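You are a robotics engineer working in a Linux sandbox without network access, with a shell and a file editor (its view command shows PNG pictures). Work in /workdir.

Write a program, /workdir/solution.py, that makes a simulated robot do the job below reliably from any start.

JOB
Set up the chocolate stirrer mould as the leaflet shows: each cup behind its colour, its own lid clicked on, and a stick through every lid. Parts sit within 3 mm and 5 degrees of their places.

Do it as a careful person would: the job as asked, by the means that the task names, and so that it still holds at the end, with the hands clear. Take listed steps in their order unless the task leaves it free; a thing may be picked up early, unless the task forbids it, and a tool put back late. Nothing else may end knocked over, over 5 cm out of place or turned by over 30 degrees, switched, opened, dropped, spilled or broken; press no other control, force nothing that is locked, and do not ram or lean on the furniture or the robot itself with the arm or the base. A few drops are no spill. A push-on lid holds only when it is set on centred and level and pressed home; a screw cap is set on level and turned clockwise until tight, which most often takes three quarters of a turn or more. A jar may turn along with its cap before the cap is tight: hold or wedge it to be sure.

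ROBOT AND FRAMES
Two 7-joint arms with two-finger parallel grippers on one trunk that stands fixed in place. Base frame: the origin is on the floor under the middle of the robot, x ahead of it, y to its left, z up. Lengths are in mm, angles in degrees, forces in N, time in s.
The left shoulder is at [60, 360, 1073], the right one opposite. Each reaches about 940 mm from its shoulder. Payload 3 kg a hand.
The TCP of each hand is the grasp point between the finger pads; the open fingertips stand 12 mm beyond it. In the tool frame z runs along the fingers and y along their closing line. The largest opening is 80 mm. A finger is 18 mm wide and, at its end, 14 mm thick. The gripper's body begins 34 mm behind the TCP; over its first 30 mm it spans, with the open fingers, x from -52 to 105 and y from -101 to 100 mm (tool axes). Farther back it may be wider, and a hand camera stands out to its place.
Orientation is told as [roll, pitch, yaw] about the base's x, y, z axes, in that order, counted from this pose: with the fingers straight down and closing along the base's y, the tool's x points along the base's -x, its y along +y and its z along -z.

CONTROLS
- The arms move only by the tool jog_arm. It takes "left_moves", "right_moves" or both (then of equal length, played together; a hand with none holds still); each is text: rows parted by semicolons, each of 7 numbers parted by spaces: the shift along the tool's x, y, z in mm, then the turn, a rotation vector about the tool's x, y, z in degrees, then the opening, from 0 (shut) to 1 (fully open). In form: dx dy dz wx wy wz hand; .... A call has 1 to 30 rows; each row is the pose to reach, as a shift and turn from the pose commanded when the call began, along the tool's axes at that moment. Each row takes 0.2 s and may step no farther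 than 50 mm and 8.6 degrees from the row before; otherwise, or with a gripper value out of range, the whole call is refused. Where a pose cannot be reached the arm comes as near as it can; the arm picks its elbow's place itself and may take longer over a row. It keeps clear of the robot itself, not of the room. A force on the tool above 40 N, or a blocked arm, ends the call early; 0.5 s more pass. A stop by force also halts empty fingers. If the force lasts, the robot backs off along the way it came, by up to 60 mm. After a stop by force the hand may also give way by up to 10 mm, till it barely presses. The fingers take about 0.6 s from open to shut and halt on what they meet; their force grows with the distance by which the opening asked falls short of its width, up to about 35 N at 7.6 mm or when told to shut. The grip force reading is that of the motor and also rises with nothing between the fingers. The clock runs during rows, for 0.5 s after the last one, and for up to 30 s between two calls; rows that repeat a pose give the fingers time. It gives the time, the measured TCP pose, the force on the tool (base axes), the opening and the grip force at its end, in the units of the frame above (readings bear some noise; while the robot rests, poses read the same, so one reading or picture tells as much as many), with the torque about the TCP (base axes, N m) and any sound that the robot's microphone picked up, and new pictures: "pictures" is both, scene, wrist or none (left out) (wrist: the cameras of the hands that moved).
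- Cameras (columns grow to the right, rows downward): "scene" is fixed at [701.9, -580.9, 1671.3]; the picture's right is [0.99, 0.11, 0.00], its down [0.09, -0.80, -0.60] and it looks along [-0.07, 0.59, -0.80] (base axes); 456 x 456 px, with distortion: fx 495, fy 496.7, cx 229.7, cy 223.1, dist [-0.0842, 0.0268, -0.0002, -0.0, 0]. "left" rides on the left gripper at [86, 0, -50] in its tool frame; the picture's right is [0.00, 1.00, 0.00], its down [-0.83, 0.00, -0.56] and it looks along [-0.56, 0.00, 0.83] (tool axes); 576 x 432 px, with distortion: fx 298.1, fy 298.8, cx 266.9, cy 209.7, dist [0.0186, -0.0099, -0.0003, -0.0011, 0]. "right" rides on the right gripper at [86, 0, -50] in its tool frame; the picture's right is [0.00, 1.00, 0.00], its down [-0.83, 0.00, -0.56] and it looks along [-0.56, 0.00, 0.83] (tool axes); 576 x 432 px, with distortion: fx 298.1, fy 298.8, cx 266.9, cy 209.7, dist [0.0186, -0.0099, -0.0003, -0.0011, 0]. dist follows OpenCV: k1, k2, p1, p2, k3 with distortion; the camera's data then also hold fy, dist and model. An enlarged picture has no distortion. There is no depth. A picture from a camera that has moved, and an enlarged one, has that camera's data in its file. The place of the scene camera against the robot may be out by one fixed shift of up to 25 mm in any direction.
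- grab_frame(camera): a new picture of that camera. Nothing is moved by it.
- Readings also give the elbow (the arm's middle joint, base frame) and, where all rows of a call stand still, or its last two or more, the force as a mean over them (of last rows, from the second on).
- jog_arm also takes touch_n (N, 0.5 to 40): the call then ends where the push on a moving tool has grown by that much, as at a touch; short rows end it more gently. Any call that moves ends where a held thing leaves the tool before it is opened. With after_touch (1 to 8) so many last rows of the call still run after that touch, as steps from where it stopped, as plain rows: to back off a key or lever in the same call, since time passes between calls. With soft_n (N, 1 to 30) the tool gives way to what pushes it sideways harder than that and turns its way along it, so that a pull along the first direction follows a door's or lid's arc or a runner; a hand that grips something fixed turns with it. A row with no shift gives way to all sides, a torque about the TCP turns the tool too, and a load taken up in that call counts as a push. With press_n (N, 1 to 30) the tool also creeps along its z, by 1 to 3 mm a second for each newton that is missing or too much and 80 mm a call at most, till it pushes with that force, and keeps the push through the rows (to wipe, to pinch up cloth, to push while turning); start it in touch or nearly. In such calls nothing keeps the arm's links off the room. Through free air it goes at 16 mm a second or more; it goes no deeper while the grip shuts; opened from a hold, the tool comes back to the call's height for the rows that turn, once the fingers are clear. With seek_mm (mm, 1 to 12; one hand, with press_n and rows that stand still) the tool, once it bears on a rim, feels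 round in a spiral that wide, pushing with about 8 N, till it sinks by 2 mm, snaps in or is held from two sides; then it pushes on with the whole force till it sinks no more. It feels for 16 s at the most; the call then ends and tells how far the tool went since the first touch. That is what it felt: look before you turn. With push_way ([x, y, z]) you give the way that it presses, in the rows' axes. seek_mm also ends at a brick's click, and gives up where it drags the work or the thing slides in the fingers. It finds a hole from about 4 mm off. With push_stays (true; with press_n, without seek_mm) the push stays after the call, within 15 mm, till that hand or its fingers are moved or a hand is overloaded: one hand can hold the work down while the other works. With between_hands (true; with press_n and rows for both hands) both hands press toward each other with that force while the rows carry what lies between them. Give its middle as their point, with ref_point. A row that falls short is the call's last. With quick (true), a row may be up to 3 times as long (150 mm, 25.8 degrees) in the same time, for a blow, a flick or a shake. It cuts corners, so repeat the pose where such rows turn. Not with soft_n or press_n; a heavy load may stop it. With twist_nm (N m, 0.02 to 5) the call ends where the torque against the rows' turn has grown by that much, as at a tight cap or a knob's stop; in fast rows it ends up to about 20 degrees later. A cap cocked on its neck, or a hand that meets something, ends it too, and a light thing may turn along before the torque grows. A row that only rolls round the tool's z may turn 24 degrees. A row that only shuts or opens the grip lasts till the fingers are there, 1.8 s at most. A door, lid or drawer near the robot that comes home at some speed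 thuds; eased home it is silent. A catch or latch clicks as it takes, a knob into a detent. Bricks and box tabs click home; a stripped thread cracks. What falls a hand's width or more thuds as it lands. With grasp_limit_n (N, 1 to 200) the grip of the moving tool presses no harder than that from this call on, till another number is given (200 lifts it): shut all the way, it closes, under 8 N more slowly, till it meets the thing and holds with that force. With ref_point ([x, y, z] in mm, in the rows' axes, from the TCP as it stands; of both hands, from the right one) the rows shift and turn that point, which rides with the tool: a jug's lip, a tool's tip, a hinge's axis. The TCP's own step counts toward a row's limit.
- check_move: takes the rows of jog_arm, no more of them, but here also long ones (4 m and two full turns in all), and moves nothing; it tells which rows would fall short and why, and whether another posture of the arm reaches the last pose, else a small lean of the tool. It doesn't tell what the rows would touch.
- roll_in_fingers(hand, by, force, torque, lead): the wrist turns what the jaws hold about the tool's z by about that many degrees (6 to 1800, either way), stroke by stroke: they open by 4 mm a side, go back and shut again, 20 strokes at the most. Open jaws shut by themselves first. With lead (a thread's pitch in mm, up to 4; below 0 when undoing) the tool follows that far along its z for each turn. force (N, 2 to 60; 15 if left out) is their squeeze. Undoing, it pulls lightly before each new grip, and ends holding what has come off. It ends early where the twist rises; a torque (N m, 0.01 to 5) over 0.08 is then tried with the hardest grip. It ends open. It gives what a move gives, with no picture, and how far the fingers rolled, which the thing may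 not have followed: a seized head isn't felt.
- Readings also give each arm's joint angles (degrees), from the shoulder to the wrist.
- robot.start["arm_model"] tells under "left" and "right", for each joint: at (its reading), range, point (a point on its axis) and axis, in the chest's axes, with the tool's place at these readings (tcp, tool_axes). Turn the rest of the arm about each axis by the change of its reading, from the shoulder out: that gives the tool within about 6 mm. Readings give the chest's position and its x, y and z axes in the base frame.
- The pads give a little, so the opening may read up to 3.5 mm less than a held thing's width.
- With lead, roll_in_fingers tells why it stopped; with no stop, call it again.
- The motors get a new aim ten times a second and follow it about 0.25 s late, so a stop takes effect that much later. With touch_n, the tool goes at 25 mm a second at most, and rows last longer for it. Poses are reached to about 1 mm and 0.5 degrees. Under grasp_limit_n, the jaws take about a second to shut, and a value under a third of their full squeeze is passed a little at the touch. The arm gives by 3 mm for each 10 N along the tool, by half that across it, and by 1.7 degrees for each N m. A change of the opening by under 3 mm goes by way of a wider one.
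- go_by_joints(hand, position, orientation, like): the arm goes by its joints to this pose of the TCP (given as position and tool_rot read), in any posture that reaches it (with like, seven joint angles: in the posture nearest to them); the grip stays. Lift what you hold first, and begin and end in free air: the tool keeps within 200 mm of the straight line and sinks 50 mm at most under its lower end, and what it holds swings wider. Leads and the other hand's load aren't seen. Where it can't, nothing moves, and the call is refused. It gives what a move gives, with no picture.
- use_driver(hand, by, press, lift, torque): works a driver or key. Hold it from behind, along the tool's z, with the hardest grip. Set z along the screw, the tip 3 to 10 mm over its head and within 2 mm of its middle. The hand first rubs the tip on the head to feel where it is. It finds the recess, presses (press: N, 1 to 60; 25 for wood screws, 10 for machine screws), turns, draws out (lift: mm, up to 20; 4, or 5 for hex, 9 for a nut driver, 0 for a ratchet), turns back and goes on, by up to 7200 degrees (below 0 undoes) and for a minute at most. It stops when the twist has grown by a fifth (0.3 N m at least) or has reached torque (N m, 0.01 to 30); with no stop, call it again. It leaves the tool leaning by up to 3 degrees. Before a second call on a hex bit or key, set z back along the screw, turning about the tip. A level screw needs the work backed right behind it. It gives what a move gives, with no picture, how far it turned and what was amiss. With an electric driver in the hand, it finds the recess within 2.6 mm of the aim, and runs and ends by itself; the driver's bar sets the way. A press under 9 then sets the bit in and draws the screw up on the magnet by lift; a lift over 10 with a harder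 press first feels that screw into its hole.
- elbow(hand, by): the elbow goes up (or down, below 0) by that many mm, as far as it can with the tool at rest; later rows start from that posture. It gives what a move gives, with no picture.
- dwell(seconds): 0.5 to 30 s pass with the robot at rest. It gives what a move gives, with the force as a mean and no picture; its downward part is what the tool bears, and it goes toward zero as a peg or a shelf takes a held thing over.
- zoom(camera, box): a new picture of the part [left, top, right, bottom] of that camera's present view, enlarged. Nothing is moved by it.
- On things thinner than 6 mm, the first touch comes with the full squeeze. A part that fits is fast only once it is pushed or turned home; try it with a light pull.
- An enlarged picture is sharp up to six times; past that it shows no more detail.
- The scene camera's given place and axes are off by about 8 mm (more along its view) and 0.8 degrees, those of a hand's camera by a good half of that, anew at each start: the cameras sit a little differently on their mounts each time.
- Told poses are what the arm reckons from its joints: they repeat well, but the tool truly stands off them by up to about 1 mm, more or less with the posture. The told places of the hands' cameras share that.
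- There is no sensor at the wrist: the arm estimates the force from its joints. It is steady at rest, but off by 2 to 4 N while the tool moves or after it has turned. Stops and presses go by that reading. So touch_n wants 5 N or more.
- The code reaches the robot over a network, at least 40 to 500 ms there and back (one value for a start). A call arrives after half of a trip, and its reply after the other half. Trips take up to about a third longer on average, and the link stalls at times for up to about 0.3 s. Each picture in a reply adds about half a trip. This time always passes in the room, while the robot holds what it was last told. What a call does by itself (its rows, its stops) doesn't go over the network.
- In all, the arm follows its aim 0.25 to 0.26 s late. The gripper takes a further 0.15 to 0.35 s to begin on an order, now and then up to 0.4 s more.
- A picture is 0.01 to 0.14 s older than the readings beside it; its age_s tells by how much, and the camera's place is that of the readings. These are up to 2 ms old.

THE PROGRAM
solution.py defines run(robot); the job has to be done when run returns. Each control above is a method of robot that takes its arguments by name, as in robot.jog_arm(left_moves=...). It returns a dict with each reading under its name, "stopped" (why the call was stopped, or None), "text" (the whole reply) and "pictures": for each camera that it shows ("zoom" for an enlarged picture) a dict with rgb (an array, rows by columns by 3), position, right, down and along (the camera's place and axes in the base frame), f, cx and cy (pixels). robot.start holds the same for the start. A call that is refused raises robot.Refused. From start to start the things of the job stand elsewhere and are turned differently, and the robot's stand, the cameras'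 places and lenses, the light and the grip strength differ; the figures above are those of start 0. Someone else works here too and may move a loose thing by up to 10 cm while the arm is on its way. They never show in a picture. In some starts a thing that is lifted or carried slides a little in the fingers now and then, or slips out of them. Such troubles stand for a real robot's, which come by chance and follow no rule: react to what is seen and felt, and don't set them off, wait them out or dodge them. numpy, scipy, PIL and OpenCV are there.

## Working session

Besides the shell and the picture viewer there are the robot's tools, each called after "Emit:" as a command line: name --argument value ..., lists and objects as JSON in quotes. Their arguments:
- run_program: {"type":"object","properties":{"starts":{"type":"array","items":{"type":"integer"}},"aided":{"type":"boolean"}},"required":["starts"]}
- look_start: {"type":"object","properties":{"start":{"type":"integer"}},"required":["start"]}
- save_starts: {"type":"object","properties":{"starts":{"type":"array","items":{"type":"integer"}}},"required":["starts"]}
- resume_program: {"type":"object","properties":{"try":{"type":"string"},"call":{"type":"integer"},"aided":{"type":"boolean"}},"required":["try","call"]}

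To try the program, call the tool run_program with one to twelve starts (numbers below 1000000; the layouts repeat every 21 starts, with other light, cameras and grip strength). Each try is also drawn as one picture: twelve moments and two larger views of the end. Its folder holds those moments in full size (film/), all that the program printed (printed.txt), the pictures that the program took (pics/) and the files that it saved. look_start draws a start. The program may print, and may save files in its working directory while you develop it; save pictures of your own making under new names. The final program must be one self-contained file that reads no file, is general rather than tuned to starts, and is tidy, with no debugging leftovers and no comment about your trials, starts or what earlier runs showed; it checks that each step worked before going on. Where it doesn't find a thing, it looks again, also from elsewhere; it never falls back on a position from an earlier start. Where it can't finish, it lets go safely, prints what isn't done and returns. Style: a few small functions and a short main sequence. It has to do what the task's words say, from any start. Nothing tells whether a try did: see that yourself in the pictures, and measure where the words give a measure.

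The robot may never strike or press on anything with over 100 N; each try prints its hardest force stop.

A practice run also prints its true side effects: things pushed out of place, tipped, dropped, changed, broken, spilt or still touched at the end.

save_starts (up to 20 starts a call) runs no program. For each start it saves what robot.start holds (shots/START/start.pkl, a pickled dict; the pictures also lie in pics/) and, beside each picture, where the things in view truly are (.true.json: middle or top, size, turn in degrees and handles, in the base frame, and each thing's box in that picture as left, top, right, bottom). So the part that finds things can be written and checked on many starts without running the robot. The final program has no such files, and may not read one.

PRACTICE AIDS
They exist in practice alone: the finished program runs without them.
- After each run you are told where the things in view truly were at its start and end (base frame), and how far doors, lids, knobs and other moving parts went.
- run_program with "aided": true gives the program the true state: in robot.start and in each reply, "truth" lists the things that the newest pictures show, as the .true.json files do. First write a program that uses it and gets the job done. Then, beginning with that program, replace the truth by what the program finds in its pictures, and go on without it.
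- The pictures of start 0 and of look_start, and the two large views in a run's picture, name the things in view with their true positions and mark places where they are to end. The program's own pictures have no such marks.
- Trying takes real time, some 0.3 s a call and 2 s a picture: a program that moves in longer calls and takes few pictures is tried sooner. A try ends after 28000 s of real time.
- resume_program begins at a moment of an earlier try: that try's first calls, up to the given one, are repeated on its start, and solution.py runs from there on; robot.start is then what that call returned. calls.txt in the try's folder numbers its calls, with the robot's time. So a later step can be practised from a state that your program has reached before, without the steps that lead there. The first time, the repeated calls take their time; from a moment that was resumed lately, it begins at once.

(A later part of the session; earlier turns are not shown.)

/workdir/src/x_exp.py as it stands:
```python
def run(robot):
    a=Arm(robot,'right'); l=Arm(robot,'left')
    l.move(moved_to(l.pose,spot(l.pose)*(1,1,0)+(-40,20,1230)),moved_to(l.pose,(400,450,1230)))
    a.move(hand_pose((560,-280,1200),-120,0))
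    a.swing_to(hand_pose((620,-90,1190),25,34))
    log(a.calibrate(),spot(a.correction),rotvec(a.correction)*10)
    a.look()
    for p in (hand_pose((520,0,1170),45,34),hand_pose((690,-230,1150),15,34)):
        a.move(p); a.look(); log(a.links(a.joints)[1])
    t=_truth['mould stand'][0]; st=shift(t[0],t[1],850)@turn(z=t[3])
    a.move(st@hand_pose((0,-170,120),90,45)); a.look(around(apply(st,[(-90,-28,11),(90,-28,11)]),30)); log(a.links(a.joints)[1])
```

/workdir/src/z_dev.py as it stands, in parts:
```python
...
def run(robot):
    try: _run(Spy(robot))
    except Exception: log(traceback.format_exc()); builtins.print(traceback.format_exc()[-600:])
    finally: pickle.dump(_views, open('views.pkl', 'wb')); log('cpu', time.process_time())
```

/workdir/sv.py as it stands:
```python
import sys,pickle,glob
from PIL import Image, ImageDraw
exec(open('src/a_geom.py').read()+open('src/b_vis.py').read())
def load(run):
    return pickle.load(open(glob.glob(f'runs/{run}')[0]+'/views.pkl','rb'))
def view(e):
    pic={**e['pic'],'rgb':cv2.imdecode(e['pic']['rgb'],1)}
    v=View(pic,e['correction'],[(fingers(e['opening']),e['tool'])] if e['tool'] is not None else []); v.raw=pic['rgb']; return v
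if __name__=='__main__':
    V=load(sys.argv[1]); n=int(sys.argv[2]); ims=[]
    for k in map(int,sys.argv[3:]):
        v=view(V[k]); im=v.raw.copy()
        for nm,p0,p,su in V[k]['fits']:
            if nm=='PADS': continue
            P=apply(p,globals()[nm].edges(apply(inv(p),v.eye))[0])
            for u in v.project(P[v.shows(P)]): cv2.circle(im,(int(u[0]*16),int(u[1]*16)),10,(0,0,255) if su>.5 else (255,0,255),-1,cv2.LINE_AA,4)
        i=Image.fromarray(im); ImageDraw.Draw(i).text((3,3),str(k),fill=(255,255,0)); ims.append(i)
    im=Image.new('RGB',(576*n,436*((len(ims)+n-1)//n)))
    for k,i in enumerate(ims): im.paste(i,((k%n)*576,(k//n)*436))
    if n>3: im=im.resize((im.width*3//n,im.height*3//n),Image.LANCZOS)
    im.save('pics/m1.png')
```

Emit:
run_program --starts '[0,1,2,6,9,13,16,18,19,14]' --aided true

```text
start 0: the program ran to its end; ended at 11 s after 5 calls; force stops 0; side effects: none; picture: runs/008_start0/film.png
truly, at the start (base frame, mm): mould stand middle [764.0, -36.0, 878.0], turned -39.0 degrees; four-hole plate middle [688.0, -90.0, 855.0], turned -45.0 degrees; brown mould cup middle [594.0, -127.0, 869.0], turned -37.0 degrees; wooden stirrer stick middle [596.0, 115.0, 901.0], turned -54.0 degrees; cream mould cup middle [502.0, 25.0, 869.0], turned -70.0 degrees; wooden stirrer stick middle [624.0, 76.0, 901.0], turned -54.0 degrees; orange mould cup middle [657.0, -173.0, 869.0], turned -32.0 degrees; wooden stirrer stick middle [560.0, 89.0, 901.0], turned -54.0 degrees; green mould cup middle [558.0, -61.0, 869.0], turned -38.0 degrees; wooden stirrer stick middle [589.0, 50.0, 901.0], turned -54.0 degrees; brown mould lid middle [823.0, -250.0, 857.0], turned -61.0 degrees; cream mould lid middle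 [931.0, -148.0, 857.0], turned -54.0 degrees; orange mould lid middle [715.0, -220.0, 857.0], turned -61.0 degrees; green mould lid middle [751.0, -281.0, 857.0], turned -6.0 degrees; stick block middle [592.0, 82.0, 864.0], turned -54.0 degrees; leaflet middle [838.0, 112.0, 983.0], turned -45.0 degrees
truly, at the end (base frame, mm): mould stand middle [764.0, -36.0, 878.0], turned -39.0 degrees; four-hole plate middle [688.0, -90.0, 855.0], turned -45.0 degrees; brown mould cup middle [594.0, -127.0, 869.0], turned -37.0 degrees; wooden stirrer stick middle [596.0, 115.0, 901.0], turned -54.0 degrees; cream mould cup middle [502.0, 25.0, 869.0], turned -70.0 degrees; wooden stirrer stick middle [624.0, 76.0, 901.0], turned -54.0 degrees; orange mould cup middle [657.0, -173.0, 869.0], turned -32.0 degrees; wooden stirrer stick middle [560.0, 89.0, 901.0], turned -54.0 degrees; green mould cup middle [558.0, -61.0, 869.0], turned -38.0 degrees; wooden stirrer stick middle [589.0, 50.0, 901.0], turned -54.0 degrees; brown mould lid middle [823.0, -250.0, 857.0], turned -61.0 degrees; cream mould lid middle [931.0, -148.0, 857.0], turned -54.0 degrees; orange mould lid middle [715.0, -220.0, 857.0], turned -61.0 degrees; green mould lid middle [751.0, -281.0, 857.0], turned -6.0 degrees; stick block middle [592.0, 82.0, 864.0], turned -54.0 degrees; leaflet middle [838.0, 112.0, 983.0], turned -45.0 degrees
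 in picture
    return View(reply["pictures"]["zoom"], self.correction, [(fingers(self.opening), self.pose)])
  File "solution.py", line 532, in _spy_init
    _views.append(dict(pic={**picture, 'rgb': cv2.imencode('.png', picture['rgb'])[1]}, correction=correction, tool=covers[0][1] if covers else None, opening=2 * covers[0][0].solids[1].y - 14 if covers else None, fits=[]))
                                                                                                                                                                  ~~~~~~~~~~~~~~~~~~~^^^
IndexError: tuple index out of range

start 1: the program ran to its end; ended at 11 s after 5 calls; force stops 0; side effects: none; picture: runs/008_start1/film.png
truly, at the start (base frame, mm): mould stand middle [725.0, -6.0, 878.0], turned -45.0 degrees; four-hole plate middle [653.0, -54.0, 855.0], turned -45.0 degrees; brown mould cup middle [557.0, -94.0, 869.0], turned 75.0 degrees; wooden stirrer stick middle [581.0, 156.0, 901.0], turned -40.0 degrees; cream mould cup middle [488.0, 84.0, 869.0], turned -32.0 degrees; wooden stirrer stick middle [618.0, 125.0, 901.0], turned -40.0 degrees; orange mould cup middle [616.0, -148.0, 869.0], turned -165.0 degrees; wooden stirrer stick middle [552.0, 123.0, 901.0], turned -40.0 degrees; green mould cup middle [471.0, 8.0, 869.0], turned -41.0 degrees; wooden stirrer stick middle [589.0, 92.0, 901.0], turned -40.0 degrees; brown mould lid middle [790.0, -178.0, 857.0], turned -22.0 degrees; cream mould lid middle [867.0, -156.0, 857.0], turned -51.0 degrees; orange mould lid middle [681.0, -184.0, 857.0], turned -11.0 degrees; green mould lid middle [760.0, -250.0, 857.0], turned 97.0 degrees; stick block middle [585.0, 124.0, 864.0], turned -40.0 degrees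; leaflet middle [812.0, 140.0, 983.0], turned -44.0 degrees
truly, at the end (base frame, mm): mould stand middle [725.0, -6.0, 878.0], turned -45.0 degrees; four-hole plate middle [653.0, -54.0, 855.0], turned -45.0 degrees; brown mould cup middle [557.0, -94.0, 869.0], turned 75.0 degrees; wooden stirrer stick middle [581.0, 156.0, 901.0], turned -40.0 degrees; cream mould cup middle [488.0, 84.0, 869.0], turned -32.0 degrees; wooden stirrer stick middle [618.0, 125.0, 901.0], turned -40.0 degrees; orange mould cup middle [616.0, -148.0, 869.0], turned -165.0 degrees; wooden stirrer stick middle [552.0, 123.0, 901.0], turned -40.0 degrees; green mould cup middle [471.0, 8.0, 869.0], turned -41.0 degrees; wooden stirrer stick middle [589.0, 92.0, 901.0], turned -40.0 degrees; brown mould lid middle [790.0, -178.0, 857.0], turned -22.0 degrees; cream mould lid middle [867.0, -156.0, 857.0], turned -51.0 degrees; orange mould lid middle [681.0, -184.0, 857.0], turned -11.0 degrees; green mould lid middle [760.0, -250.0, 857.0], turned 97.0 degrees; leaflet middle [812.0, 140.0, 983.0], turned -44.0 degrees; stick block middle [585.0, 124.0, 864.0], turned -40.0 degrees
 in picture
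    return View(reply["pictures"]["zoom"], self.correction, [(fingers(self.opening), self.pose)])
  File "solution.py", line 532, in _spy_init
    _views.append(dict(pic={**picture, 'rgb': cv2.imencode('.png', picture['rgb'])[1]}, correction=correction, tool=covers[0][1] if covers else None, opening=2 * covers[0][0].solids[1].y - 14 if covers else None, fits=[]))
                                                                                                                                                                  ~~~~~~~~~~~~~~~~~~~^^^
IndexError: tuple index out of range

start 2: the program ran to its end; ended at 12 s after 5 calls; force stops 0; side effects: none; picture: runs/008_start2/film.png
truly, at the start (base frame, mm): mould stand middle [680.0, -19.0, 878.0], turned -39.0 degrees; four-hole plate middle [617.0, -90.0, 855.0], turned -45.0 degrees; brown mould cup middle [533.0, -106.0, 869.0], turned -37.0 degrees; wooden stirrer stick middle [493.0, 130.0, 901.0], turned -44.0 degrees; cream mould cup middle [441.0, 41.0, 869.0], turned -53.0 degrees; wooden stirrer stick middle [528.0, 97.0, 901.0], turned -44.0 degrees; orange mould cup middle [593.0, -165.0, 869.0], turned 152.0 degrees; wooden stirrer stick middle [463.0, 98.0, 901.0], turned -44.0 degrees; green mould cup middle [437.0, -50.0, 869.0], turned -45.0 degrees; wooden stirrer stick middle [497.0, 65.0, 901.0], turned -44.0 degrees; brown mould lid middle [747.0, -227.0, 857.0], turned -50.0 degrees; cream mould lid middle [830.0, -200.0, 857.0], turned -35.0 degrees; orange mould lid middle [632.0, -233.0, 857.0], turned -47.0 degrees; green mould lid middle [685.0, -292.0, 857.0], turned -137.0 degrees; stick block middle [495.0, 97.0, 864.0], turned -44.0 degrees; leaflet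 middle [805.0, 85.0, 983.0], turned -44.0 degrees
truly, at the end (base frame, mm): mould stand middle [680.0, -19.0, 878.0], turned -39.0 degrees; four-hole plate middle [617.0, -90.0, 855.0], turned -45.0 degrees; brown mould cup middle [533.0, -106.0, 869.0], turned -37.0 degrees; wooden stirrer stick middle [493.0, 130.0, 901.0], turned -44.0 degrees; cream mould cup middle [441.0, 41.0, 869.0], turned -53.0 degrees; wooden stirrer stick middle [528.0, 97.0, 901.0], turned -44.0 degrees; orange mould cup middle [593.0, -165.0, 869.0], turned 152.0 degrees; wooden stirrer stick middle [463.0, 98.0, 901.0], turned -44.0 degrees; green mould cup middle [437.0, -50.0, 869.0], turned -45.0 degrees; wooden stirrer stick middle [497.0, 65.0, 901.0], turned -44.0 degrees; brown mould lid middle [747.0, -227.0, 857.0], turned -50.0 degrees; cream mould lid middle [830.0, -200.0, 857.0], turned -35.0 degrees; orange mould lid middle [632.0, -233.0, 857.0], turned -47.0 degrees; green mould lid middle [685.0, -292.0, 857.0], turned -137.0 degrees; leaflet middle [805.0, 85.0, 983.0], turned -44.0 degrees; stick block middle [495.0, 97.0, 864.0], turned -44.0 degrees
 in picture
    return View(reply["pictures"]["zoom"], self.correction, [(fingers(self.opening), self.pose)])
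  File "solution.py", line 532, in _spy_init
    _views.append(dict(pic={**picture, 'rgb': cv2.imencode('.png', picture['rgb'])[1]}, correction=correction, tool=covers[0][1] if covers else None, opening=2 * covers[0][0].solids[1].y - 14 if covers else None, fits=[]))
                                                                                                                                                                  ~~~~~~~~~~~~~~~~~~~^^^
IndexError: tuple index out of range

start 6: the program ran to its end; ended at 11 s after 5 calls; force stops 0; side effects: none; picture: runs/008_start6/film.png
truly, at the start (base frame, mm): mould stand middle [681.0, -16.0, 878.0], turned -40.0 degrees; four-hole plate middle [639.0, -99.0, 855.0], turned -44.0 degrees; brown mould cup middle [523.0, -139.0, 869.0], turned -42.0 degrees; wooden stirrer stick middle [512.0, 110.0, 901.0], turned -70.0 degrees; cream mould cup middle [412.0, 41.0, 869.0], turned -45.0 degrees; wooden stirrer stick middle [528.0, 65.0, 901.0], turned -70.0 degrees; orange mould cup middle [576.0, -177.0, 869.0], turned -39.0 degrees; wooden stirrer stick middle [470.0, 95.0, 901.0], turned -70.0 degrees; green mould cup middle [482.0, -91.0, 869.0], turned -53.0 degrees; wooden stirrer stick middle [487.0, 50.0, 901.0], turned -70.0 degrees; brown mould lid middle [763.0, -232.0, 857.0], turned -55.0 degrees; cream mould lid middle [832.0, -142.0, 857.0], turned -13.0 degrees; orange mould lid middle [653.0, -234.0, 857.0], turned 44.0 degrees; green mould lid middle [695.0, -282.0, 857.0], turned -46.0 degrees; leaflet middle [792.0, 94.0, 983.0], turned -45.0 degrees; stick block middle [499.0, 80.0, 864.0], turned -70.0 degrees
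truly, at the end (base frame, mm): mould stand middle [681.0, -16.0, 878.0], turned -40.0 degrees; four-hole plate middle [639.0, -99.0, 855.0], turned -44.0 degrees; brown mould cup middle [523.0, -139.0, 869.0], turned -42.0 degrees; wooden stirrer stick middle [512.0, 110.0, 901.0], turned -70.0 degrees; cream mould cup middle [412.0, 41.0, 869.0], turned -45.0 degrees; wooden stirrer stick middle [528.0, 65.0, 901.0], turned -70.0 degrees; orange mould cup middle [576.0, -177.0, 869.0], turned -39.0 degrees; wooden stirrer stick middle [470.0, 95.0, 901.0], turned -70.0 degrees; green mould cup middle [482.0, -91.0, 869.0], turned -53.0 degrees; wooden stirrer stick middle [487.0, 50.0, 901.0], turned -70.0 degrees; brown mould lid middle [763.0, -232.0, 857.0], turned -55.0 degrees; cream mould lid middle [832.0, -142.0, 857.0], turned -13.0 degrees; orange mould lid middle [653.0, -234.0, 857.0], turned 44.0 degrees; green mould lid middle [695.0, -282.0, 857.0], turned -46.0 degrees; leaflet middle [792.0, 94.0, 983.0], turned -45.0 degrees; stick block middle [499.0, 80.0, 864.0], turned -70.0 degrees
 in picture
    return View(reply["pictures"]["zoom"], self.correction, [(fingers(self.opening), self.pose)])
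  File "solution.py", line 532, in _spy_init
    _views.append(dict(pic={**picture, 'rgb': cv2.imencode('.png', picture['rgb'])[1]}, correction=correction, tool=covers[0][1] if covers else None, opening=2 * covers[0][0].solids[1].y - 14 if covers else None, fits=[]))
                                                                                                                                                                  ~~~~~~~~~~~~~~~~~~~^^^
IndexError: tuple index out of range

start 9: the program ran to its end; ended at 13 s after 5 calls; force stops 0; side effects: none; picture: runs/008_start9/film.png
truly, at the start (base frame, mm): mould stand middle [733.0, -68.0, 878.0], turned -55.0 degrees; four-hole plate middle [653.0, -125.0, 855.0], turned -45.0 degrees; brown mould cup middle [562.0, -169.0, 869.0], turned -35.0 degrees; wooden stirrer stick middle [522.0, 36.0, 901.0], turned -37.0 degrees; cream mould cup middle [435.0, -36.0, 869.0], turned -64.0 degrees; wooden stirrer stick middle [561.0, 7.0, 901.0], turned -37.0 degrees; orange mould cup middle [607.0, -215.0, 869.0], turned -43.0 degrees; wooden stirrer stick middle [496.0, 1.0, 901.0], turned -37.0 degrees; green mould cup middle [492.0, -83.0, 869.0], turned -59.0 degrees; wooden stirrer stick middle [534.0, -28.0, 901.0], turned -37.0 degrees; brown mould lid middle [814.0, -258.0, 857.0], turned 145.0 degrees; cream mould lid middle [890.0, -220.0, 857.0], turned -37.0 degrees; orange mould lid middle [652.0, -257.0, 857.0], turned -46.0 degrees; green mould lid middle [723.0, -284.0, 857.0], turned -154.0 degrees; stick block middle [528.0, 4.0, 864.0], turned -37.0 degrees; leaflet middle [836.0, 58.0, 983.0], turned -45.0 degrees
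truly, at the end (base frame, mm): mould stand middle [733.0, -68.0, 878.0], turned -55.0 degrees; four-hole plate middle [653.0, -125.0, 855.0], turned -45.0 degrees; brown mould cup middle [562.0, -169.0, 869.0], turned -35.0 degrees; wooden stirrer stick middle [522.0, 36.0, 901.0], turned -37.0 degrees; cream mould cup middle [435.0, -36.0, 869.0], turned -64.0 degrees; wooden stirrer stick middle [561.0, 7.0, 901.0], turned -37.0 degrees; orange mould cup middle [607.0, -215.0, 869.0], turned -43.0 degrees; wooden stirrer stick middle [496.0, 1.0, 901.0], turned -37.0 degrees; green mould cup middle [492.0, -83.0, 869.0], turned -59.0 degrees; wooden stirrer stick middle [534.0, -28.0, 901.0], turned -37.0 degrees; brown mould lid middle [814.0, -258.0, 857.0], turned 145.0 degrees; cream mould lid middle [890.0, -220.0, 857.0], turned -37.0 degrees; orange mould lid middle [652.0, -257.0, 857.0], turned -46.0 degrees; green mould lid middle [723.0, -284.0, 857.0], turned -154.0 degrees; stick block middle [528.0, 4.0, 864.0], turned -37.0 degrees; leaflet middle [836.0, 58.0, 983.0], turned -45.0 degrees
 in picture
    return View(reply["pictures"]["zoom"], self.correction, [(fingers(self.opening), self.pose)])
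  File "solution.py", line 532, in _spy_init
    _views.append(dict(pic={**picture, 'rgb': cv2.imencode('.png', picture['rgb'])[1]}, correction=correction, tool=covers[0][1] if covers else None, opening=2 * covers[0][0].solids[1].y - 14 if covers else None, fits=[]))
                                                                                                                                                                  ~~~~~~~~~~~~~~~~~~~^^^
IndexError: tuple index out of range

start 13: the program ran to its end; ended at 11 s after 5 calls; force stops 0; side effects: none; picture: runs/008_start13/film.png
truly, at the start (base frame, mm): mould stand middle [762.0, -33.0, 878.0], turned -49.0 degrees; four-hole plate middle [692.0, -103.0, 855.0], turned -45.0 degrees; brown mould cup middle [602.0, -120.0, 869.0], turned -42.0 degrees; wooden stirrer stick middle [554.0, 86.0, 901.0], turned -49.0 degrees; cream mould cup middle [499.0, -27.0, 869.0], turned 177.0 degrees; wooden stirrer stick middle [586.0, 50.0, 901.0], turned -49.0 degrees; orange mould cup middle [658.0, -170.0, 869.0], turned -18.0 degrees; wooden stirrer stick middle [521.0, 58.0, 901.0], turned -49.0 degrees; green mould cup middle [550.0, -71.0, 869.0], turned -50.0 degrees; wooden stirrer stick middle [552.0, 21.0, 901.0], turned -49.0 degrees; brown mould lid middle [810.0, -236.0, 857.0], turned -34.0 degrees; cream mould lid middle [930.0, -166.0, 857.0], turned -164.0 degrees; orange mould lid middle [719.0, -229.0, 857.0], turned -18.0 degrees; green mould lid middle [776.0, -309.0, 857.0], turned -26.0 degrees; stick block middle [553.0, 54.0, 864.0], turned -49.0 degrees; leaflet middle [843.0, 114.0, 983.0], turned -47.0 degrees
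truly, at the end (base frame, mm): mould stand middle [762.0, -33.0, 878.0], turned -49.0 degrees; four-hole plate middle [692.0, -103.0, 855.0], turned -45.0 degrees; brown mould cup middle [602.0, -120.0, 869.0], turned -42.0 degrees; wooden stirrer stick middle [554.0, 86.0, 901.0], turned -49.0 degrees; cream mould cup middle [499.0, -27.0, 869.0], turned 177.0 degrees; wooden stirrer stick middle [586.0, 50.0, 901.0], turned -49.0 degrees; orange mould cup middle [658.0, -170.0, 869.0], turned -18.0 degrees; wooden stirrer stick middle [521.0, 58.0, 901.0], turned -49.0 degrees; green mould cup middle [550.0, -71.0, 869.0], turned -50.0 degrees; wooden stirrer stick middle [552.0, 21.0, 901.0], turned -49.0 degrees; brown mould lid middle [810.0, -236.0, 857.0], turned -34.0 degrees; cream mould lid middle [930.0, -166.0, 857.0], turned -164.0 degrees; orange mould lid middle [719.0, -229.0, 857.0], turned -18.0 degrees; green mould lid middle [776.0, -309.0, 857.0], turned -26.0 degrees; stick block middle [553.0, 54.0, 864.0], turned -49.0 degrees; leaflet middle [843.0, 114.0, 983.0], turned -47.0 degrees
 in picture
    return View(reply["pictures"]["zoom"], self.correction, [(fingers(self.opening), self.pose)])
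  File "solution.py", line 532, in _spy_init
    _views.append(dict(pic={**picture, 'rgb': cv2.imencode('.png', picture['rgb'])[1]}, correction=correction, tool=covers[0][1] if covers else None, opening=2 * covers[0][0].solids[1].y - 14 if covers else None, fits=[]))
                                                                                                                                                                  ~~~~~~~~~~~~~~~~~~~^^^
IndexError: tuple index out of range

start 16: the program ran to its end; ended at 12 s after 5 calls; force stops 0; side effects: none; picture: runs/008_start16/film.png
truly, at the start (base frame, mm): mould stand middle [794.0, 27.0, 878.0], turned -45.0 degrees; four-hole plate middle [733.0, -48.0, 855.0], turned -55.0 degrees; brown mould cup middle [642.0, -96.0, 869.0], turned -21.0 degrees; wooden stirrer stick middle [582.0, 150.0, 901.0], turned -44.0 degrees; cream mould cup middle [520.0, 24.0, 869.0], turned 66.0 degrees; wooden stirrer stick middle [616.0, 117.0, 901.0], turned -44.0 degrees; orange mould cup middle [694.0, -133.0, 869.0], turned 46.0 degrees; wooden stirrer stick middle [551.0, 119.0, 901.0], turned -44.0 degrees; green mould cup middle [563.0, -25.0, 869.0], turned -49.0 degrees; wooden stirrer stick middle [585.0, 85.0, 901.0], turned -44.0 degrees; brown mould lid middle [849.0, -175.0, 857.0], turned 22.0 degrees; cream mould lid middle [913.0, -140.0, 857.0], turned -54.0 degrees; orange mould lid middle [740.0, -182.0, 857.0], turned -55.0 degrees; green mould lid middle [823.0, -264.0, 857.0], turned -23.0 degrees; stick block middle [583.0, 118.0, 864.0], turned -44.0 degrees; leaflet middle [906.0, 128.0, 983.0], turned -45.0 degrees
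truly, at the end (base frame, mm): mould stand middle [794.0, 27.0, 878.0], turned -45.0 degrees; four-hole plate middle [733.0, -48.0, 855.0], turned -55.0 degrees; brown mould cup middle [642.0, -96.0, 869.0], turned -21.0 degrees; wooden stirrer stick middle [582.0, 150.0, 901.0], turned -44.0 degrees; cream mould cup middle [520.0, 24.0, 869.0], turned 66.0 degrees; wooden stirrer stick middle [616.0, 117.0, 901.0], turned -44.0 degrees; orange mould cup middle [694.0, -133.0, 869.0], turned 46.0 degrees; wooden stirrer stick middle [551.0, 119.0, 901.0], turned -44.0 degrees; green mould cup middle [563.0, -25.0, 869.0], turned -49.0 degrees; wooden stirrer stick middle [585.0, 85.0, 901.0], turned -44.0 degrees; brown mould lid middle [849.0, -175.0, 857.0], turned 22.0 degrees; cream mould lid middle [913.0, -140.0, 857.0], turned -54.0 degrees; orange mould lid middle [740.0, -182.0, 857.0], turned -55.0 degrees; green mould lid middle [823.0, -264.0, 857.0], turned -23.0 degrees; stick block middle [583.0, 118.0, 864.0], turned -44.0 degrees; leaflet middle [906.0, 128.0, 983.0], turned -45.0 degrees
 in picture
    return View(reply["pictures"]["zoom"], self.correction, [(fingers(self.opening), self.pose)])
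  File "solution.py", line 532, in _spy_init
    _views.append(dict(pic={**picture, 'rgb': cv2.imencode('.png', picture['rgb'])[1]}, correction=correction, tool=covers[0][1] if covers else None, opening=2 * covers[0][0].solids[1].y - 14 if covers else None, fits=[]))
                                                                                                                                                                  ~~~~~~~~~~~~~~~~~~~^^^
IndexError: tuple index out of range

start 18: the program ran to its end; ended at 12 s after 5 calls; force stops 0; side effects: none; picture: runs/008_start18/film.png
truly, at the start (base frame, mm): mould stand middle [793.0, 77.0, 878.0], turned -50.0 degrees; four-hole plate middle [723.0, 16.0, 855.0], turned -45.0 degrees; brown mould cup middle [642.0, -13.0, 869.0], turned -57.0 degrees; wooden stirrer stick middle [596.0, 199.0, 901.0], turned -17.0 degrees; cream mould cup middle [530.0, 128.0, 869.0], turned -35.0 degrees; wooden stirrer stick middle [642.0, 185.0, 901.0], turned -17.0 degrees; orange mould cup middle [705.0, -71.0, 869.0], turned 89.0 degrees; wooden stirrer stick middle [583.0, 157.0, 901.0], turned -17.0 degrees; green mould cup middle [573.0, 69.0, 869.0], turned -41.0 degrees; wooden stirrer stick middle [629.0, 143.0, 901.0], turned -17.0 degrees; brown mould lid middle [821.0, -107.0, 857.0], turned -56.0 degrees; cream mould lid middle [916.0, -74.0, 857.0], turned -16.0 degrees; orange mould lid middle [744.0, -136.0, 857.0], turned 109.0 degrees; green mould lid middle [834.0, -189.0, 857.0], turned -43.0 degrees; stick block middle [612.0, 171.0, 864.0], turned -17.0 degrees; leaflet middle [908.0, 180.0, 983.0], turned -45.0 degrees
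truly, at the end (base frame, mm): mould stand middle [793.0, 77.0, 878.0], turned -50.0 degrees; four-hole plate middle [723.0, 16.0, 855.0], turned -45.0 degrees; brown mould cup middle [642.0, -13.0, 869.0], turned -57.0 degrees; wooden stirrer stick middle [596.0, 199.0, 901.0], turned -17.0 degrees; cream mould cup middle [530.0, 128.0, 869.0], turned -35.0 degrees; wooden stirrer stick middle [642.0, 185.0, 901.0], turned -17.0 degrees; orange mould cup middle [705.0, -71.0, 869.0], turned 89.0 degrees; wooden stirrer stick middle [583.0, 157.0, 901.0], turned -17.0 degrees; green mould cup middle [573.0, 69.0, 869.0], turned -41.0 degrees; wooden stirrer stick middle [629.0, 143.0, 901.0], turned -17.0 degrees; brown mould lid middle [821.0, -107.0, 857.0], turned -56.0 degrees; cream mould lid middle [916.0, -74.0, 857.0], turned -16.0 degrees; orange mould lid middle [744.0, -136.0, 857.0], turned 109.0 degrees; green mould lid middle [834.0, -189.0, 857.0], turned -43.0 degrees; stick block middle [612.0, 171.0, 864.0], turned -17.0 degrees
 in picture
    return View(reply["pictures"]["zoom"], self.correction, [(fingers(self.opening), self.pose)])
  File "solution.py", line 532, in _spy_init
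    _views.append(dict(pic={**picture, 'rgb': cv2.imencode('.png', picture['rgb'])[1]}, correction=correction, tool=covers[0][1] if covers else None, opening=2 * covers[0][0].solids[1].y - 14 if covers else None, fits=[]))
                                                                                                                                                                  ~~~~~~~~~~~~~~~~~~~^^^
IndexError: tuple index out of range

start 19: the program ran to its end; ended at 13 s after 5 calls; force stops 0; side effects: none; picture: runs/008_start19/film.png
truly, at the start (base frame, mm): mould stand middle [736.0, -89.0, 878.0], turned -48.0 degrees; four-hole plate middle [699.0, -182.0, 855.0], turned -43.0 degrees; brown mould cup middle [586.0, -176.0, 869.0], turned -47.0 degrees; wooden stirrer stick middle [614.0, 67.0, 901.0], turned -45.0 degrees; cream mould cup middle [501.0, -29.0, 869.0], turned -11.0 degrees; wooden stirrer stick middle [647.0, 33.0, 901.0], turned -45.0 degrees; orange mould cup middle [633.0, -239.0, 869.0], turned -24.0 degrees; wooden stirrer stick middle [582.0, 36.0, 901.0], turned -45.0 degrees; green mould cup middle [539.0, -114.0, 869.0], turned -30.0 degrees; wooden stirrer stick middle [616.0, 2.0, 901.0], turned -45.0 degrees; brown mould lid middle [820.0, -306.0, 857.0], turned -43.0 degrees; cream mould lid middle [849.0, -225.0, 857.0], turned -72.0 degrees; orange mould lid middle [719.0, -300.0, 857.0], turned -51.0 degrees; green mould lid middle [790.0, -365.0, 857.0], turned -48.0 degrees; stick block middle [615.0, 35.0, 864.0], turned -45.0 degrees; leaflet middle [872.0, 1.0, 983.0], turned -44.0 degrees
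truly, at the end (base frame, mm): mould stand middle [736.0, -89.0, 878.0], turned -48.0 degrees; four-hole plate middle [699.0, -182.0, 855.0], turned -43.0 degrees; brown mould cup middle [586.0, -176.0, 869.0], turned -47.0 degrees; wooden stirrer stick middle [614.0, 67.0, 901.0], turned -45.0 degrees; cream mould cup middle [501.0, -29.0, 869.0], turned -11.0 degrees; wooden stirrer stick middle [647.0, 33.0, 901.0], turned -45.0 degrees; orange mould cup middle [633.0, -239.0, 869.0], turned -24.0 degrees; wooden stirrer stick middle [582.0, 36.0, 901.0], turned -45.0 degrees; green mould cup middle [539.0, -114.0, 869.0], turned -30.0 degrees; wooden stirrer stick middle [616.0, 2.0, 901.0], turned -45.0 degrees; brown mould lid middle [820.0, -306.0, 857.0], turned -43.0 degrees; cream mould lid middle [849.0, -225.0, 857.0], turned -72.0 degrees; orange mould lid middle [719.0, -300.0, 857.0], turned -51.0 degrees; green mould lid middle [790.0, -365.0, 857.0], turned -48.0 degrees; stick block middle [615.0, 35.0, 864.0], turned -45.0 degrees; leaflet middle [872.0, 1.0, 983.0], turned -44.0 degrees
 in picture
    return View(reply["pictures"]["zoom"], self.correction, [(fingers(self.opening), self.pose)])
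  File "solution.py", line 532, in _spy_init
    _views.append(dict(pic={**picture, 'rgb': cv2.imencode('.png', picture['rgb'])[1]}, correction=correction, tool=covers[0][1] if covers else None, opening=2 * covers[0][0].solids[1].y - 14 if covers else None, fits=[]))
                                                                                                                                                                  ~~~~~~~~~~~~~~~~~~~^^^
IndexError: tuple index out of range

start 14: the program ran to its end; ended at 11 s after 5 calls; force stops 0; side effects: none; picture: runs/008_start14/film.png
truly, at the start (base frame, mm): mould stand middle [743.0, 42.0, 878.0], turned -42.0 degrees; four-hole plate middle [683.0, -18.0, 855.0], turned -41.0 degrees; brown mould cup middle [590.0, -35.0, 869.0], turned -32.0 degrees; wooden stirrer stick middle [597.0, 224.0, 901.0], turned -48.0 degrees; cream mould cup middle [523.0, 102.0, 869.0], turned -71.0 degrees; wooden stirrer stick middle [629.0, 188.0, 901.0], turned -48.0 degrees; orange mould cup middle [629.0, -88.0, 869.0], turned -34.0 degrees; wooden stirrer stick middle [564.0, 195.0, 901.0], turned -48.0 degrees; green mould cup middle [498.0, 24.0, 869.0], turned -46.0 degrees; wooden stirrer stick middle [596.0, 159.0, 901.0], turned -48.0 degrees; brown mould lid middle [833.0, -202.0, 857.0], turned -55.0 degrees; cream mould lid middle [895.0, -114.0, 857.0], turned -67.0 degrees; orange mould lid middle [671.0, -141.0, 857.0], turned -54.0 degrees; green mould lid middle [764.0, -185.0, 857.0], turned -34.0 degrees; stick block middle [597.0, 192.0, 864.0], turned -48.0 degrees; leaflet middle [888.0, 145.0, 983.0], turned -46.0 degrees
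truly, at the end (base frame, mm): mould stand middle [743.0, 42.0, 878.0], turned -42.0 degrees; four-hole plate middle [683.0, -18.0, 855.0], turned -41.0 degrees; brown mould cup middle [590.0, -35.0, 869.0], turned -32.0 degrees; wooden stirrer stick middle [597.0, 224.0, 901.0], turned -48.0 degrees; cream mould cup middle [523.0, 102.0, 869.0], turned -71.0 degrees; wooden stirrer stick middle [629.0, 188.0, 901.0], turned -48.0 degrees; orange mould cup middle [629.0, -88.0, 869.0], turned -34.0 degrees; wooden stirrer stick middle [564.0, 195.0, 901.0], turned -48.0 degrees; green mould cup middle [498.0, 24.0, 869.0], turned -46.0 degrees; wooden stirrer stick middle [596.0, 159.0, 901.0], turned -48.0 degrees; brown mould lid middle [833.0, -202.0, 857.0], turned -55.0 degrees; cream mould lid middle [895.0, -114.0, 857.0], turned -67.0 degrees; orange mould lid middle [671.0, -141.0, 857.0], turned -54.0 degrees; green mould lid middle [764.0, -185.0, 857.0], turned -34.0 degrees; stick block middle [597.0, 192.0, 864.0], turned -48.0 degrees; leaflet middle [888.0, 145.0, 983.0], turned -46.0 degrees
 in picture
    return View(reply["pictures"]["zoom"], self.correction, [(fingers(self.opening), self.pose)])
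  File "solution.py", line 532, in _spy_init
    _views.append(dict(pic={**picture, 'rgb': cv2.imencode('.png', picture['rgb'])[1]}, correction=correction, tool=covers[0][1] if covers else None, opening=2 * covers[0][0].solids[1].y - 14 if covers else None, fits=[]))
                                                                                                                                                                  ~~~~~~~~~~~~~~~~~~~^^^
IndexError: tuple index out of range
```

```bash
cd /workdir && rm -rf runs/008* && sed -i 's/covers\[0\]\[0\].solids\[1\]/covers[0][0].plain[1]/; s/format_exc()\[-600:\]/format_exc()[-150:]/' src/z_dev.py && cat src/a_geom.py src/b_vis.py src/c_arm.py src/x_exp.py src/z_dev.py > solution.py
```

```text
(no output)
```

Emit:
run_program --starts '[0]' --aided true

```text
start 0: the program ran to its end; ended at 25 s after 18 calls; force stops 0; side effects: none; picture: runs/009_start0/film.png
truly, at the start (base frame, mm): mould stand middle [764.0, -36.0, 878.0], turned -39.0 degrees; four-hole plate middle [688.0, -90.0, 855.0], turned -45.0 degrees; brown mould cup middle [594.0, -127.0, 869.0], turned -37.0 degrees; wooden stirrer stick middle [596.0, 115.0, 901.0], turned -54.0 degrees; cream mould cup middle [502.0, 25.0, 869.0], turned -70.0 degrees; wooden stirrer stick middle [624.0, 76.0, 901.0], turned -54.0 degrees; orange mould cup middle [657.0, -173.0, 869.0], turned -32.0 degrees; wooden stirrer stick middle [560.0, 89.0, 901.0], turned -54.0 degrees; green mould cup middle [558.0, -61.0, 869.0], turned -38.0 degrees; wooden stirrer stick middle [589.0, 50.0, 901.0], turned -54.0 degrees; brown mould lid middle [823.0, -250.0, 857.0], turned -61.0 degrees; cream mould lid middle [931.0,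 -148.0, 857.0], turned -54.0 degrees; orange mould lid middle [715.0, -220.0, 857.0], turned -61.0 degrees; green mould lid middle [751.0, -281.0, 857.0], turned -6.0 degrees; stick block middle [592.0, 82.0, 864.0], turned -54.0 degrees; leaflet middle [838.0, 112.0, 983.0], turned -45.0 degrees
truly, at the end (base frame, mm): mould stand middle [764.0, -36.0, 878.0], turned -39.0 degrees; four-hole plate middle [688.0, -90.0, 855.0], turned -45.0 degrees; brown mould cup middle [594.0, -127.0, 869.0], turned -37.0 degrees; wooden stirrer stick middle [596.0, 115.0, 901.0], turned -54.0 degrees; cream mould cup middle [502.0, 25.0, 869.0], turned -70.0 degrees; wooden stirrer stick middle [624.0, 76.0, 901.0], turned -54.0 degrees; orange mould cup middle [657.0, -173.0, 869.0], turned -32.0 degrees; wooden stirrer stick middle [560.0, 89.0, 901.0], turned -54.0 degrees; green mould cup middle [558.0, -61.0, 869.0], turned -38.0 degrees; wooden stirrer stick middle [589.0, 50.0, 901.0], turned -54.0 degrees; brown mould lid middle [823.0, -250.0, 857.0], turned -61.0 degrees; cream mould lid middle [931.0, -148.0, 857.0], turned -54.0 degrees; orange mould lid middle [715.0, -220.0, 857.0], turned -61.0 degrees; green mould lid middle [751.0, -281.0, 857.0], turned -6.0 degrees; stick block middle [592.0, 82.0, 864.0], turned -54.0 degrees; leaflet middle [838.0, 112.0, 983.0], turned -45.0 degrees
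```

```bash
cd /workdir && d=$(ls -d runs/*_start0 | tail -1); cat $d/log.txt | cut -c1-200; python3 sv.py $(basename $d) 2 5 6 7 8
```

```text
   #1 jog t 3.1 [509.3, -310.4, 1196.5] [0.0, 0.0, 0.0] F [1.3, -0.9, -0.5] op 80.0 q [1, -20, 4, 121, 2, 79, 5]  
   #2 jog t 6.0 [559.8, -280.3, 1199.8] [-0.1, 0.1, 60.3] F [2.5, -2.2, 2.0] op 80.0 q [8, -10, 1, 111, 0, 79, -51]  
   #3 go_ t 9.9 [620.3, -90.1, 1189.7] [-0.2, 34.1, -155.1] F [2.5, 0.0, 2.6] op 80.0 q [-68, 32, 105, 117, -51, 45, -147]  
True [-2.2 -2.3  0.8] [-5.1  7.3 -2.2]
   #10 jog t 15.6 [519.8, -0.3, 1169.7] [0.6, 34.0, -134.6] F [2.2, -0.4, 2.6] op 80.0 q [-64, 38, 111, 126, -52, 43, -153]  
-40.89283522201878
   #13 jog t 19.8 [689.5, -229.2, 1149.1] [-0.5, 34.1, -165.3] F [1.3, 0.1, 3.1] op 80.0 q [-74, 36, 95, 116, -56, 41, -148]  
-39.53550648631703
   #16 jog t 23.5 [656.1, -167.9, 970.0] [-0.1, 44.8, -129.0] F [-0.1, -0.3, 2.0] op 80.0 q [-61, 58, 74, 125, -75, 15, -173]  
-54.19213503909618
cpu 1.440053582
```

View /workdir/pics/m1.png

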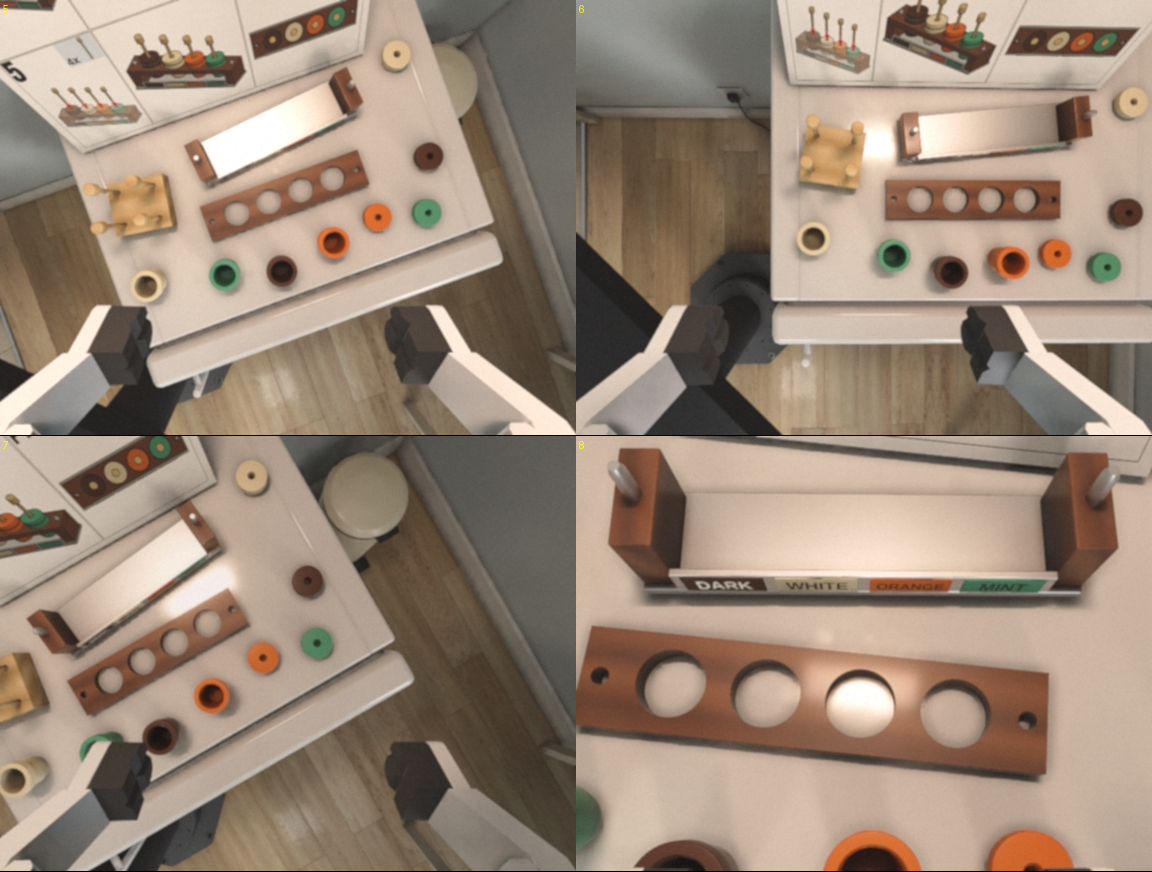

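Emit:
run_program --starts '[6,9,18,19]' --aided true

```text
start 6: the program ran to its end; ended at 24 s after 18 calls; force stops 0; side effects: none; picture: runs/010_start6/film.png
truly, at the start (base frame, mm): mould stand middle [681.0, -16.0, 878.0], turned -40.0 degrees; four-hole plate middle [639.0, -99.0, 855.0], turned -44.0 degrees; brown mould cup middle [523.0, -139.0, 869.0], turned -42.0 degrees; wooden stirrer stick middle [512.0, 110.0, 901.0], turned -70.0 degrees; cream mould cup middle [412.0, 41.0, 869.0], turned -45.0 degrees; wooden stirrer stick middle [528.0, 65.0, 901.0], turned -70.0 degrees; orange mould cup middle [576.0, -177.0, 869.0], turned -39.0 degrees; wooden stirrer stick middle [470.0, 95.0, 901.0], turned -70.0 degrees; green mould cup middle [482.0, -91.0, 869.0], turned -53.0 degrees; wooden stirrer stick middle [487.0, 50.0, 901.0], turned -70.0 degrees; brown mould lid middle [763.0, -232.0, 857.0], turned -55.0 degrees; cream mould lid middle [832.0, -142.0, 857.0], turned -13.0 degrees; orange mould lid middle [653.0, -234.0, 857.0], turned 44.0 degrees; green mould lid middle [695.0, -282.0, 857.0], turned -46.0 degrees; leaflet middle [792.0, 94.0, 983.0], turned -45.0 degrees; stick block middle [499.0, 80.0, 864.0], turned -70.0 degrees
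truly, at the end (base frame, mm): mould stand middle [681.0, -16.0, 878.0], turned -40.0 degrees; four-hole plate middle [639.0, -99.0, 855.0], turned -44.0 degrees; brown mould cup middle [523.0, -139.0, 869.0], turned -42.0 degrees; wooden stirrer stick middle [512.0, 110.0, 901.0], turned -70.0 degrees; cream mould cup middle [412.0, 41.0, 869.0], turned -45.0 degrees; wooden stirrer stick middle [528.0, 65.0, 901.0], turned -70.0 degrees; orange mould cup middle [576.0, -177.0, 869.0], turned -39.0 degrees; wooden stirrer stick middle [470.0, 95.0, 901.0], turned -70.0 degrees; green mould cup middle [482.0, -91.0, 869.0], turned -53.0 degrees; wooden stirrer stick middle [487.0, 50.0, 901.0], turned -70.0 degrees; brown mould lid middle [763.0, -232.0, 857.0], turned -55.0 degrees; cream mould lid middle [832.0, -142.0, 857.0], turned -13.0 degrees; orange mould lid middle [653.0, -234.0, 857.0], turned 44.0 degrees; green mould lid middle [695.0, -282.0, 857.0], turned -46.0 degrees; stick block middle [499.0, 80.0, 864.0], turned -70.0 degrees; leaflet middle [792.0, 94.0, 983.0], turned -45.0 degrees

start 9: the program ran to its end; ended at 29 s after 18 calls; force stops 0; side effects: none; picture: runs/010_start9/film.png
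truly, at the start (base frame, mm): mould stand middle [733.0, -68.0, 878.0], turned -55.0 degrees; four-hole plate middle [653.0, -125.0, 855.0], turned -45.0 degrees; brown mould cup middle [562.0, -169.0, 869.0], turned -35.0 degrees; wooden stirrer stick middle [522.0, 36.0, 901.0], turned -37.0 degrees; cream mould cup middle [435.0, -36.0, 869.0], turned -64.0 degrees; wooden stirrer stick middle [561.0, 7.0, 901.0], turned -37.0 degrees; orange mould cup middle [607.0, -215.0, 869.0], turned -43.0 degrees; wooden stirrer stick middle [496.0, 1.0, 901.0], turned -37.0 degrees; green mould cup middle [492.0, -83.0, 869.0], turned -59.0 degrees; wooden stirrer stick middle [534.0, -28.0, 901.0], turned -37.0 degrees; brown mould lid middle [814.0, -258.0, 857.0], turned 145.0 degrees; cream mould lid middle [890.0, -220.0, 857.0], turned -37.0 degrees; orange mould lid middle [652.0, -257.0, 857.0], turned -46.0 degrees; green mould lid middle [723.0, -284.0, 857.0], turned -154.0 degrees; stick block middle [528.0, 4.0, 864.0], turned -37.0 degrees; leaflet middle [836.0, 58.0, 983.0], turned -45.0 degrees
truly, at the end (base frame, mm): mould stand middle [733.0, -68.0, 878.0], turned -55.0 degrees; four-hole plate middle [653.0, -125.0, 855.0], turned -45.0 degrees; brown mould cup middle [562.0, -169.0, 869.0], turned -35.0 degrees; wooden stirrer stick middle [522.0, 36.0, 901.0], turned -37.0 degrees; cream mould cup middle [435.0, -36.0, 869.0], turned -64.0 degrees; wooden stirrer stick middle [561.0, 7.0, 901.0], turned -37.0 degrees; orange mould cup middle [607.0, -215.0, 869.0], turned -43.0 degrees; wooden stirrer stick middle [496.0, 1.0, 901.0], turned -37.0 degrees; green mould cup middle [492.0, -83.0, 869.0], turned -59.0 degrees; wooden stirrer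 stick middle [534.0, -28.0, 901.0], turned -37.0 degrees; brown mould lid middle [814.0, -258.0, 857.0], turned 145.0 degrees; cream mould lid middle [890.0, -220.0, 857.0], turned -37.0 degrees; orange mould lid middle [652.0, -257.0, 857.0], turned -46.0 degrees; green mould lid middle [723.0, -284.0, 857.0], turned -154.0 degrees; stick block middle [528.0, 4.0, 864.0], turned -37.0 degrees; leaflet middle [836.0, 58.0, 983.0], turned -45.0 degrees

start 18: the program ran to its end; ended at 24 s after 18 calls; force stops 0; side effects: none; picture: runs/010_start18/film.png
truly, at the start (base frame, mm): mould stand middle [793.0, 77.0, 878.0], turned -50.0 degrees; four-hole plate middle [723.0, 16.0, 855.0], turned -45.0 degrees; brown mould cup middle [642.0, -13.0, 869.0], turned -57.0 degrees; wooden stirrer stick middle [596.0, 199.0, 901.0], turned -17.0 degrees; cream mould cup middle [530.0, 128.0, 869.0], turned -35.0 degrees; wooden stirrer stick middle [642.0, 185.0, 901.0], turned -17.0 degrees; orange mould cup middle [705.0, -71.0, 869.0], turned 89.0 degrees; wooden stirrer stick middle [583.0, 157.0, 901.0], turned -17.0 degrees; green mould cup middle [573.0, 69.0, 869.0], turned -41.0 degrees; wooden stirrer stick middle [629.0, 143.0, 901.0], turned -17.0 degrees; brown mould lid middle [821.0, -107.0, 857.0], turned -56.0 degrees; cream mould lid middle [916.0, -74.0, 857.0], turned -16.0 degrees; orange mould lid middle [744.0, -136.0, 857.0], turned 109.0 degrees; green mould lid middle [834.0, -189.0, 857.0], turned -43.0 degrees; stick block middle [612.0, 171.0, 864.0], turned -17.0 degrees; leaflet middle [908.0, 180.0, 983.0], turned -45.0 degrees
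truly, at the end (base frame, mm): mould stand middle [793.0, 77.0, 878.0], turned -50.0 degrees; four-hole plate middle [723.0, 16.0, 855.0], turned -45.0 degrees; brown mould cup middle [642.0, -13.0, 869.0], turned -57.0 degrees; wooden stirrer stick middle [596.0, 199.0, 901.0], turned -17.0 degrees; cream mould cup middle [530.0, 128.0, 869.0], turned -35.0 degrees; wooden stirrer stick middle [642.0, 185.0, 901.0], turned -17.0 degrees; orange mould cup middle [705.0, -71.0, 869.0], turned 89.0 degrees; wooden stirrer stick middle [583.0, 157.0, 901.0], turned -17.0 degrees; green mould cup middle [573.0, 69.0, 869.0], turned -41.0 degrees; wooden stirrer stick middle [629.0, 143.0, 901.0], turned -17.0 degrees; brown mould lid middle [821.0, -107.0, 857.0], turned -56.0 degrees; cream mould lid middle [916.0, -74.0, 857.0], turned -16.0 degrees; orange mould lid middle [744.0, -136.0, 857.0], turned 109.0 degrees; green mould lid middle [834.0, -189.0, 857.0], turned -43.0 degrees; stick block middle [612.0, 171.0, 864.0], turned -17.0 degrees; leaflet middle [908.0, 180.0, 983.0], turned -45.0 degrees

start 19: the program ran to its end; ended at 28 s after 18 calls; force stops 0; side effects: none; picture: runs/010_start19/film.png
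truly, at the start (base frame, mm): mould stand middle [736.0, -89.0, 878.0], turned -48.0 degrees; four-hole plate middle [699.0, -182.0, 855.0], turned -43.0 degrees; brown mould cup middle [586.0, -176.0, 869.0], turned -47.0 degrees; wooden stirrer stick middle [614.0, 67.0, 901.0], turned -45.0 degrees; cream mould cup middle [501.0, -29.0, 869.0], turned -11.0 degrees; wooden stirrer stick middle [647.0, 33.0, 901.0], turned -45.0 degrees; orange mould cup middle [633.0, -239.0, 869.0], turned -24.0 degrees; wooden stirrer stick middle [582.0, 36.0, 901.0], turned -45.0 degrees; green mould cup middle [539.0, -114.0, 869.0], turned -30.0 degrees; wooden stirrer stick middle [616.0, 2.0, 901.0], turned -45.0 degrees; brown mould lid middle [820.0, -306.0, 857.0], turned -43.0 degrees; cream mould lid middle [849.0, -225.0, 857.0], turned -72.0 degrees; orange mould lid middle [719.0, -300.0, 857.0], turned -51.0 degrees; green mould lid middle [790.0, -365.0, 857.0], turned -48.0 degrees; stick block middle [615.0, 35.0, 864.0], turned -45.0 degrees; leaflet middle [872.0, 1.0, 983.0], turned -44.0 degrees
truly, at the end (base frame, mm): mould stand middle [736.0, -89.0, 878.0], turned -48.0 degrees; four-hole plate middle [699.0, -182.0, 855.0], turned -43.0 degrees; brown mould cup middle [586.0, -176.0, 869.0], turned -47.0 degrees; wooden stirrer stick middle [614.0, 67.0, 901.0], turned -45.0 degrees; cream mould cup middle [501.0, -29.0, 869.0], turned -11.0 degrees; wooden stirrer stick middle [647.0, 33.0, 901.0], turned -45.0 degrees; orange mould cup middle [633.0, -239.0, 869.0], turned -24.0 degrees; wooden stirrer stick middle [582.0, 36.0, 901.0], turned -45.0 degrees; green mould cup middle [539.0, -114.0, 869.0], turned -30.0 degrees; wooden stirrer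 stick middle [616.0, 2.0, 901.0], turned -45.0 degrees; brown mould lid middle [820.0, -306.0, 857.0], turned -43.0 degrees; cream mould lid middle [849.0, -225.0, 857.0], turned -72.0 degrees; orange mould lid middle [719.0, -300.0, 857.0], turned -51.0 degrees; green mould lid middle [790.0, -365.0, 857.0], turned -48.0 degrees; stick block middle [615.0, 35.0, 864.0], turned -45.0 degrees; leaflet middle [872.0, 1.0, 983.0], turned -44.0 degrees
```

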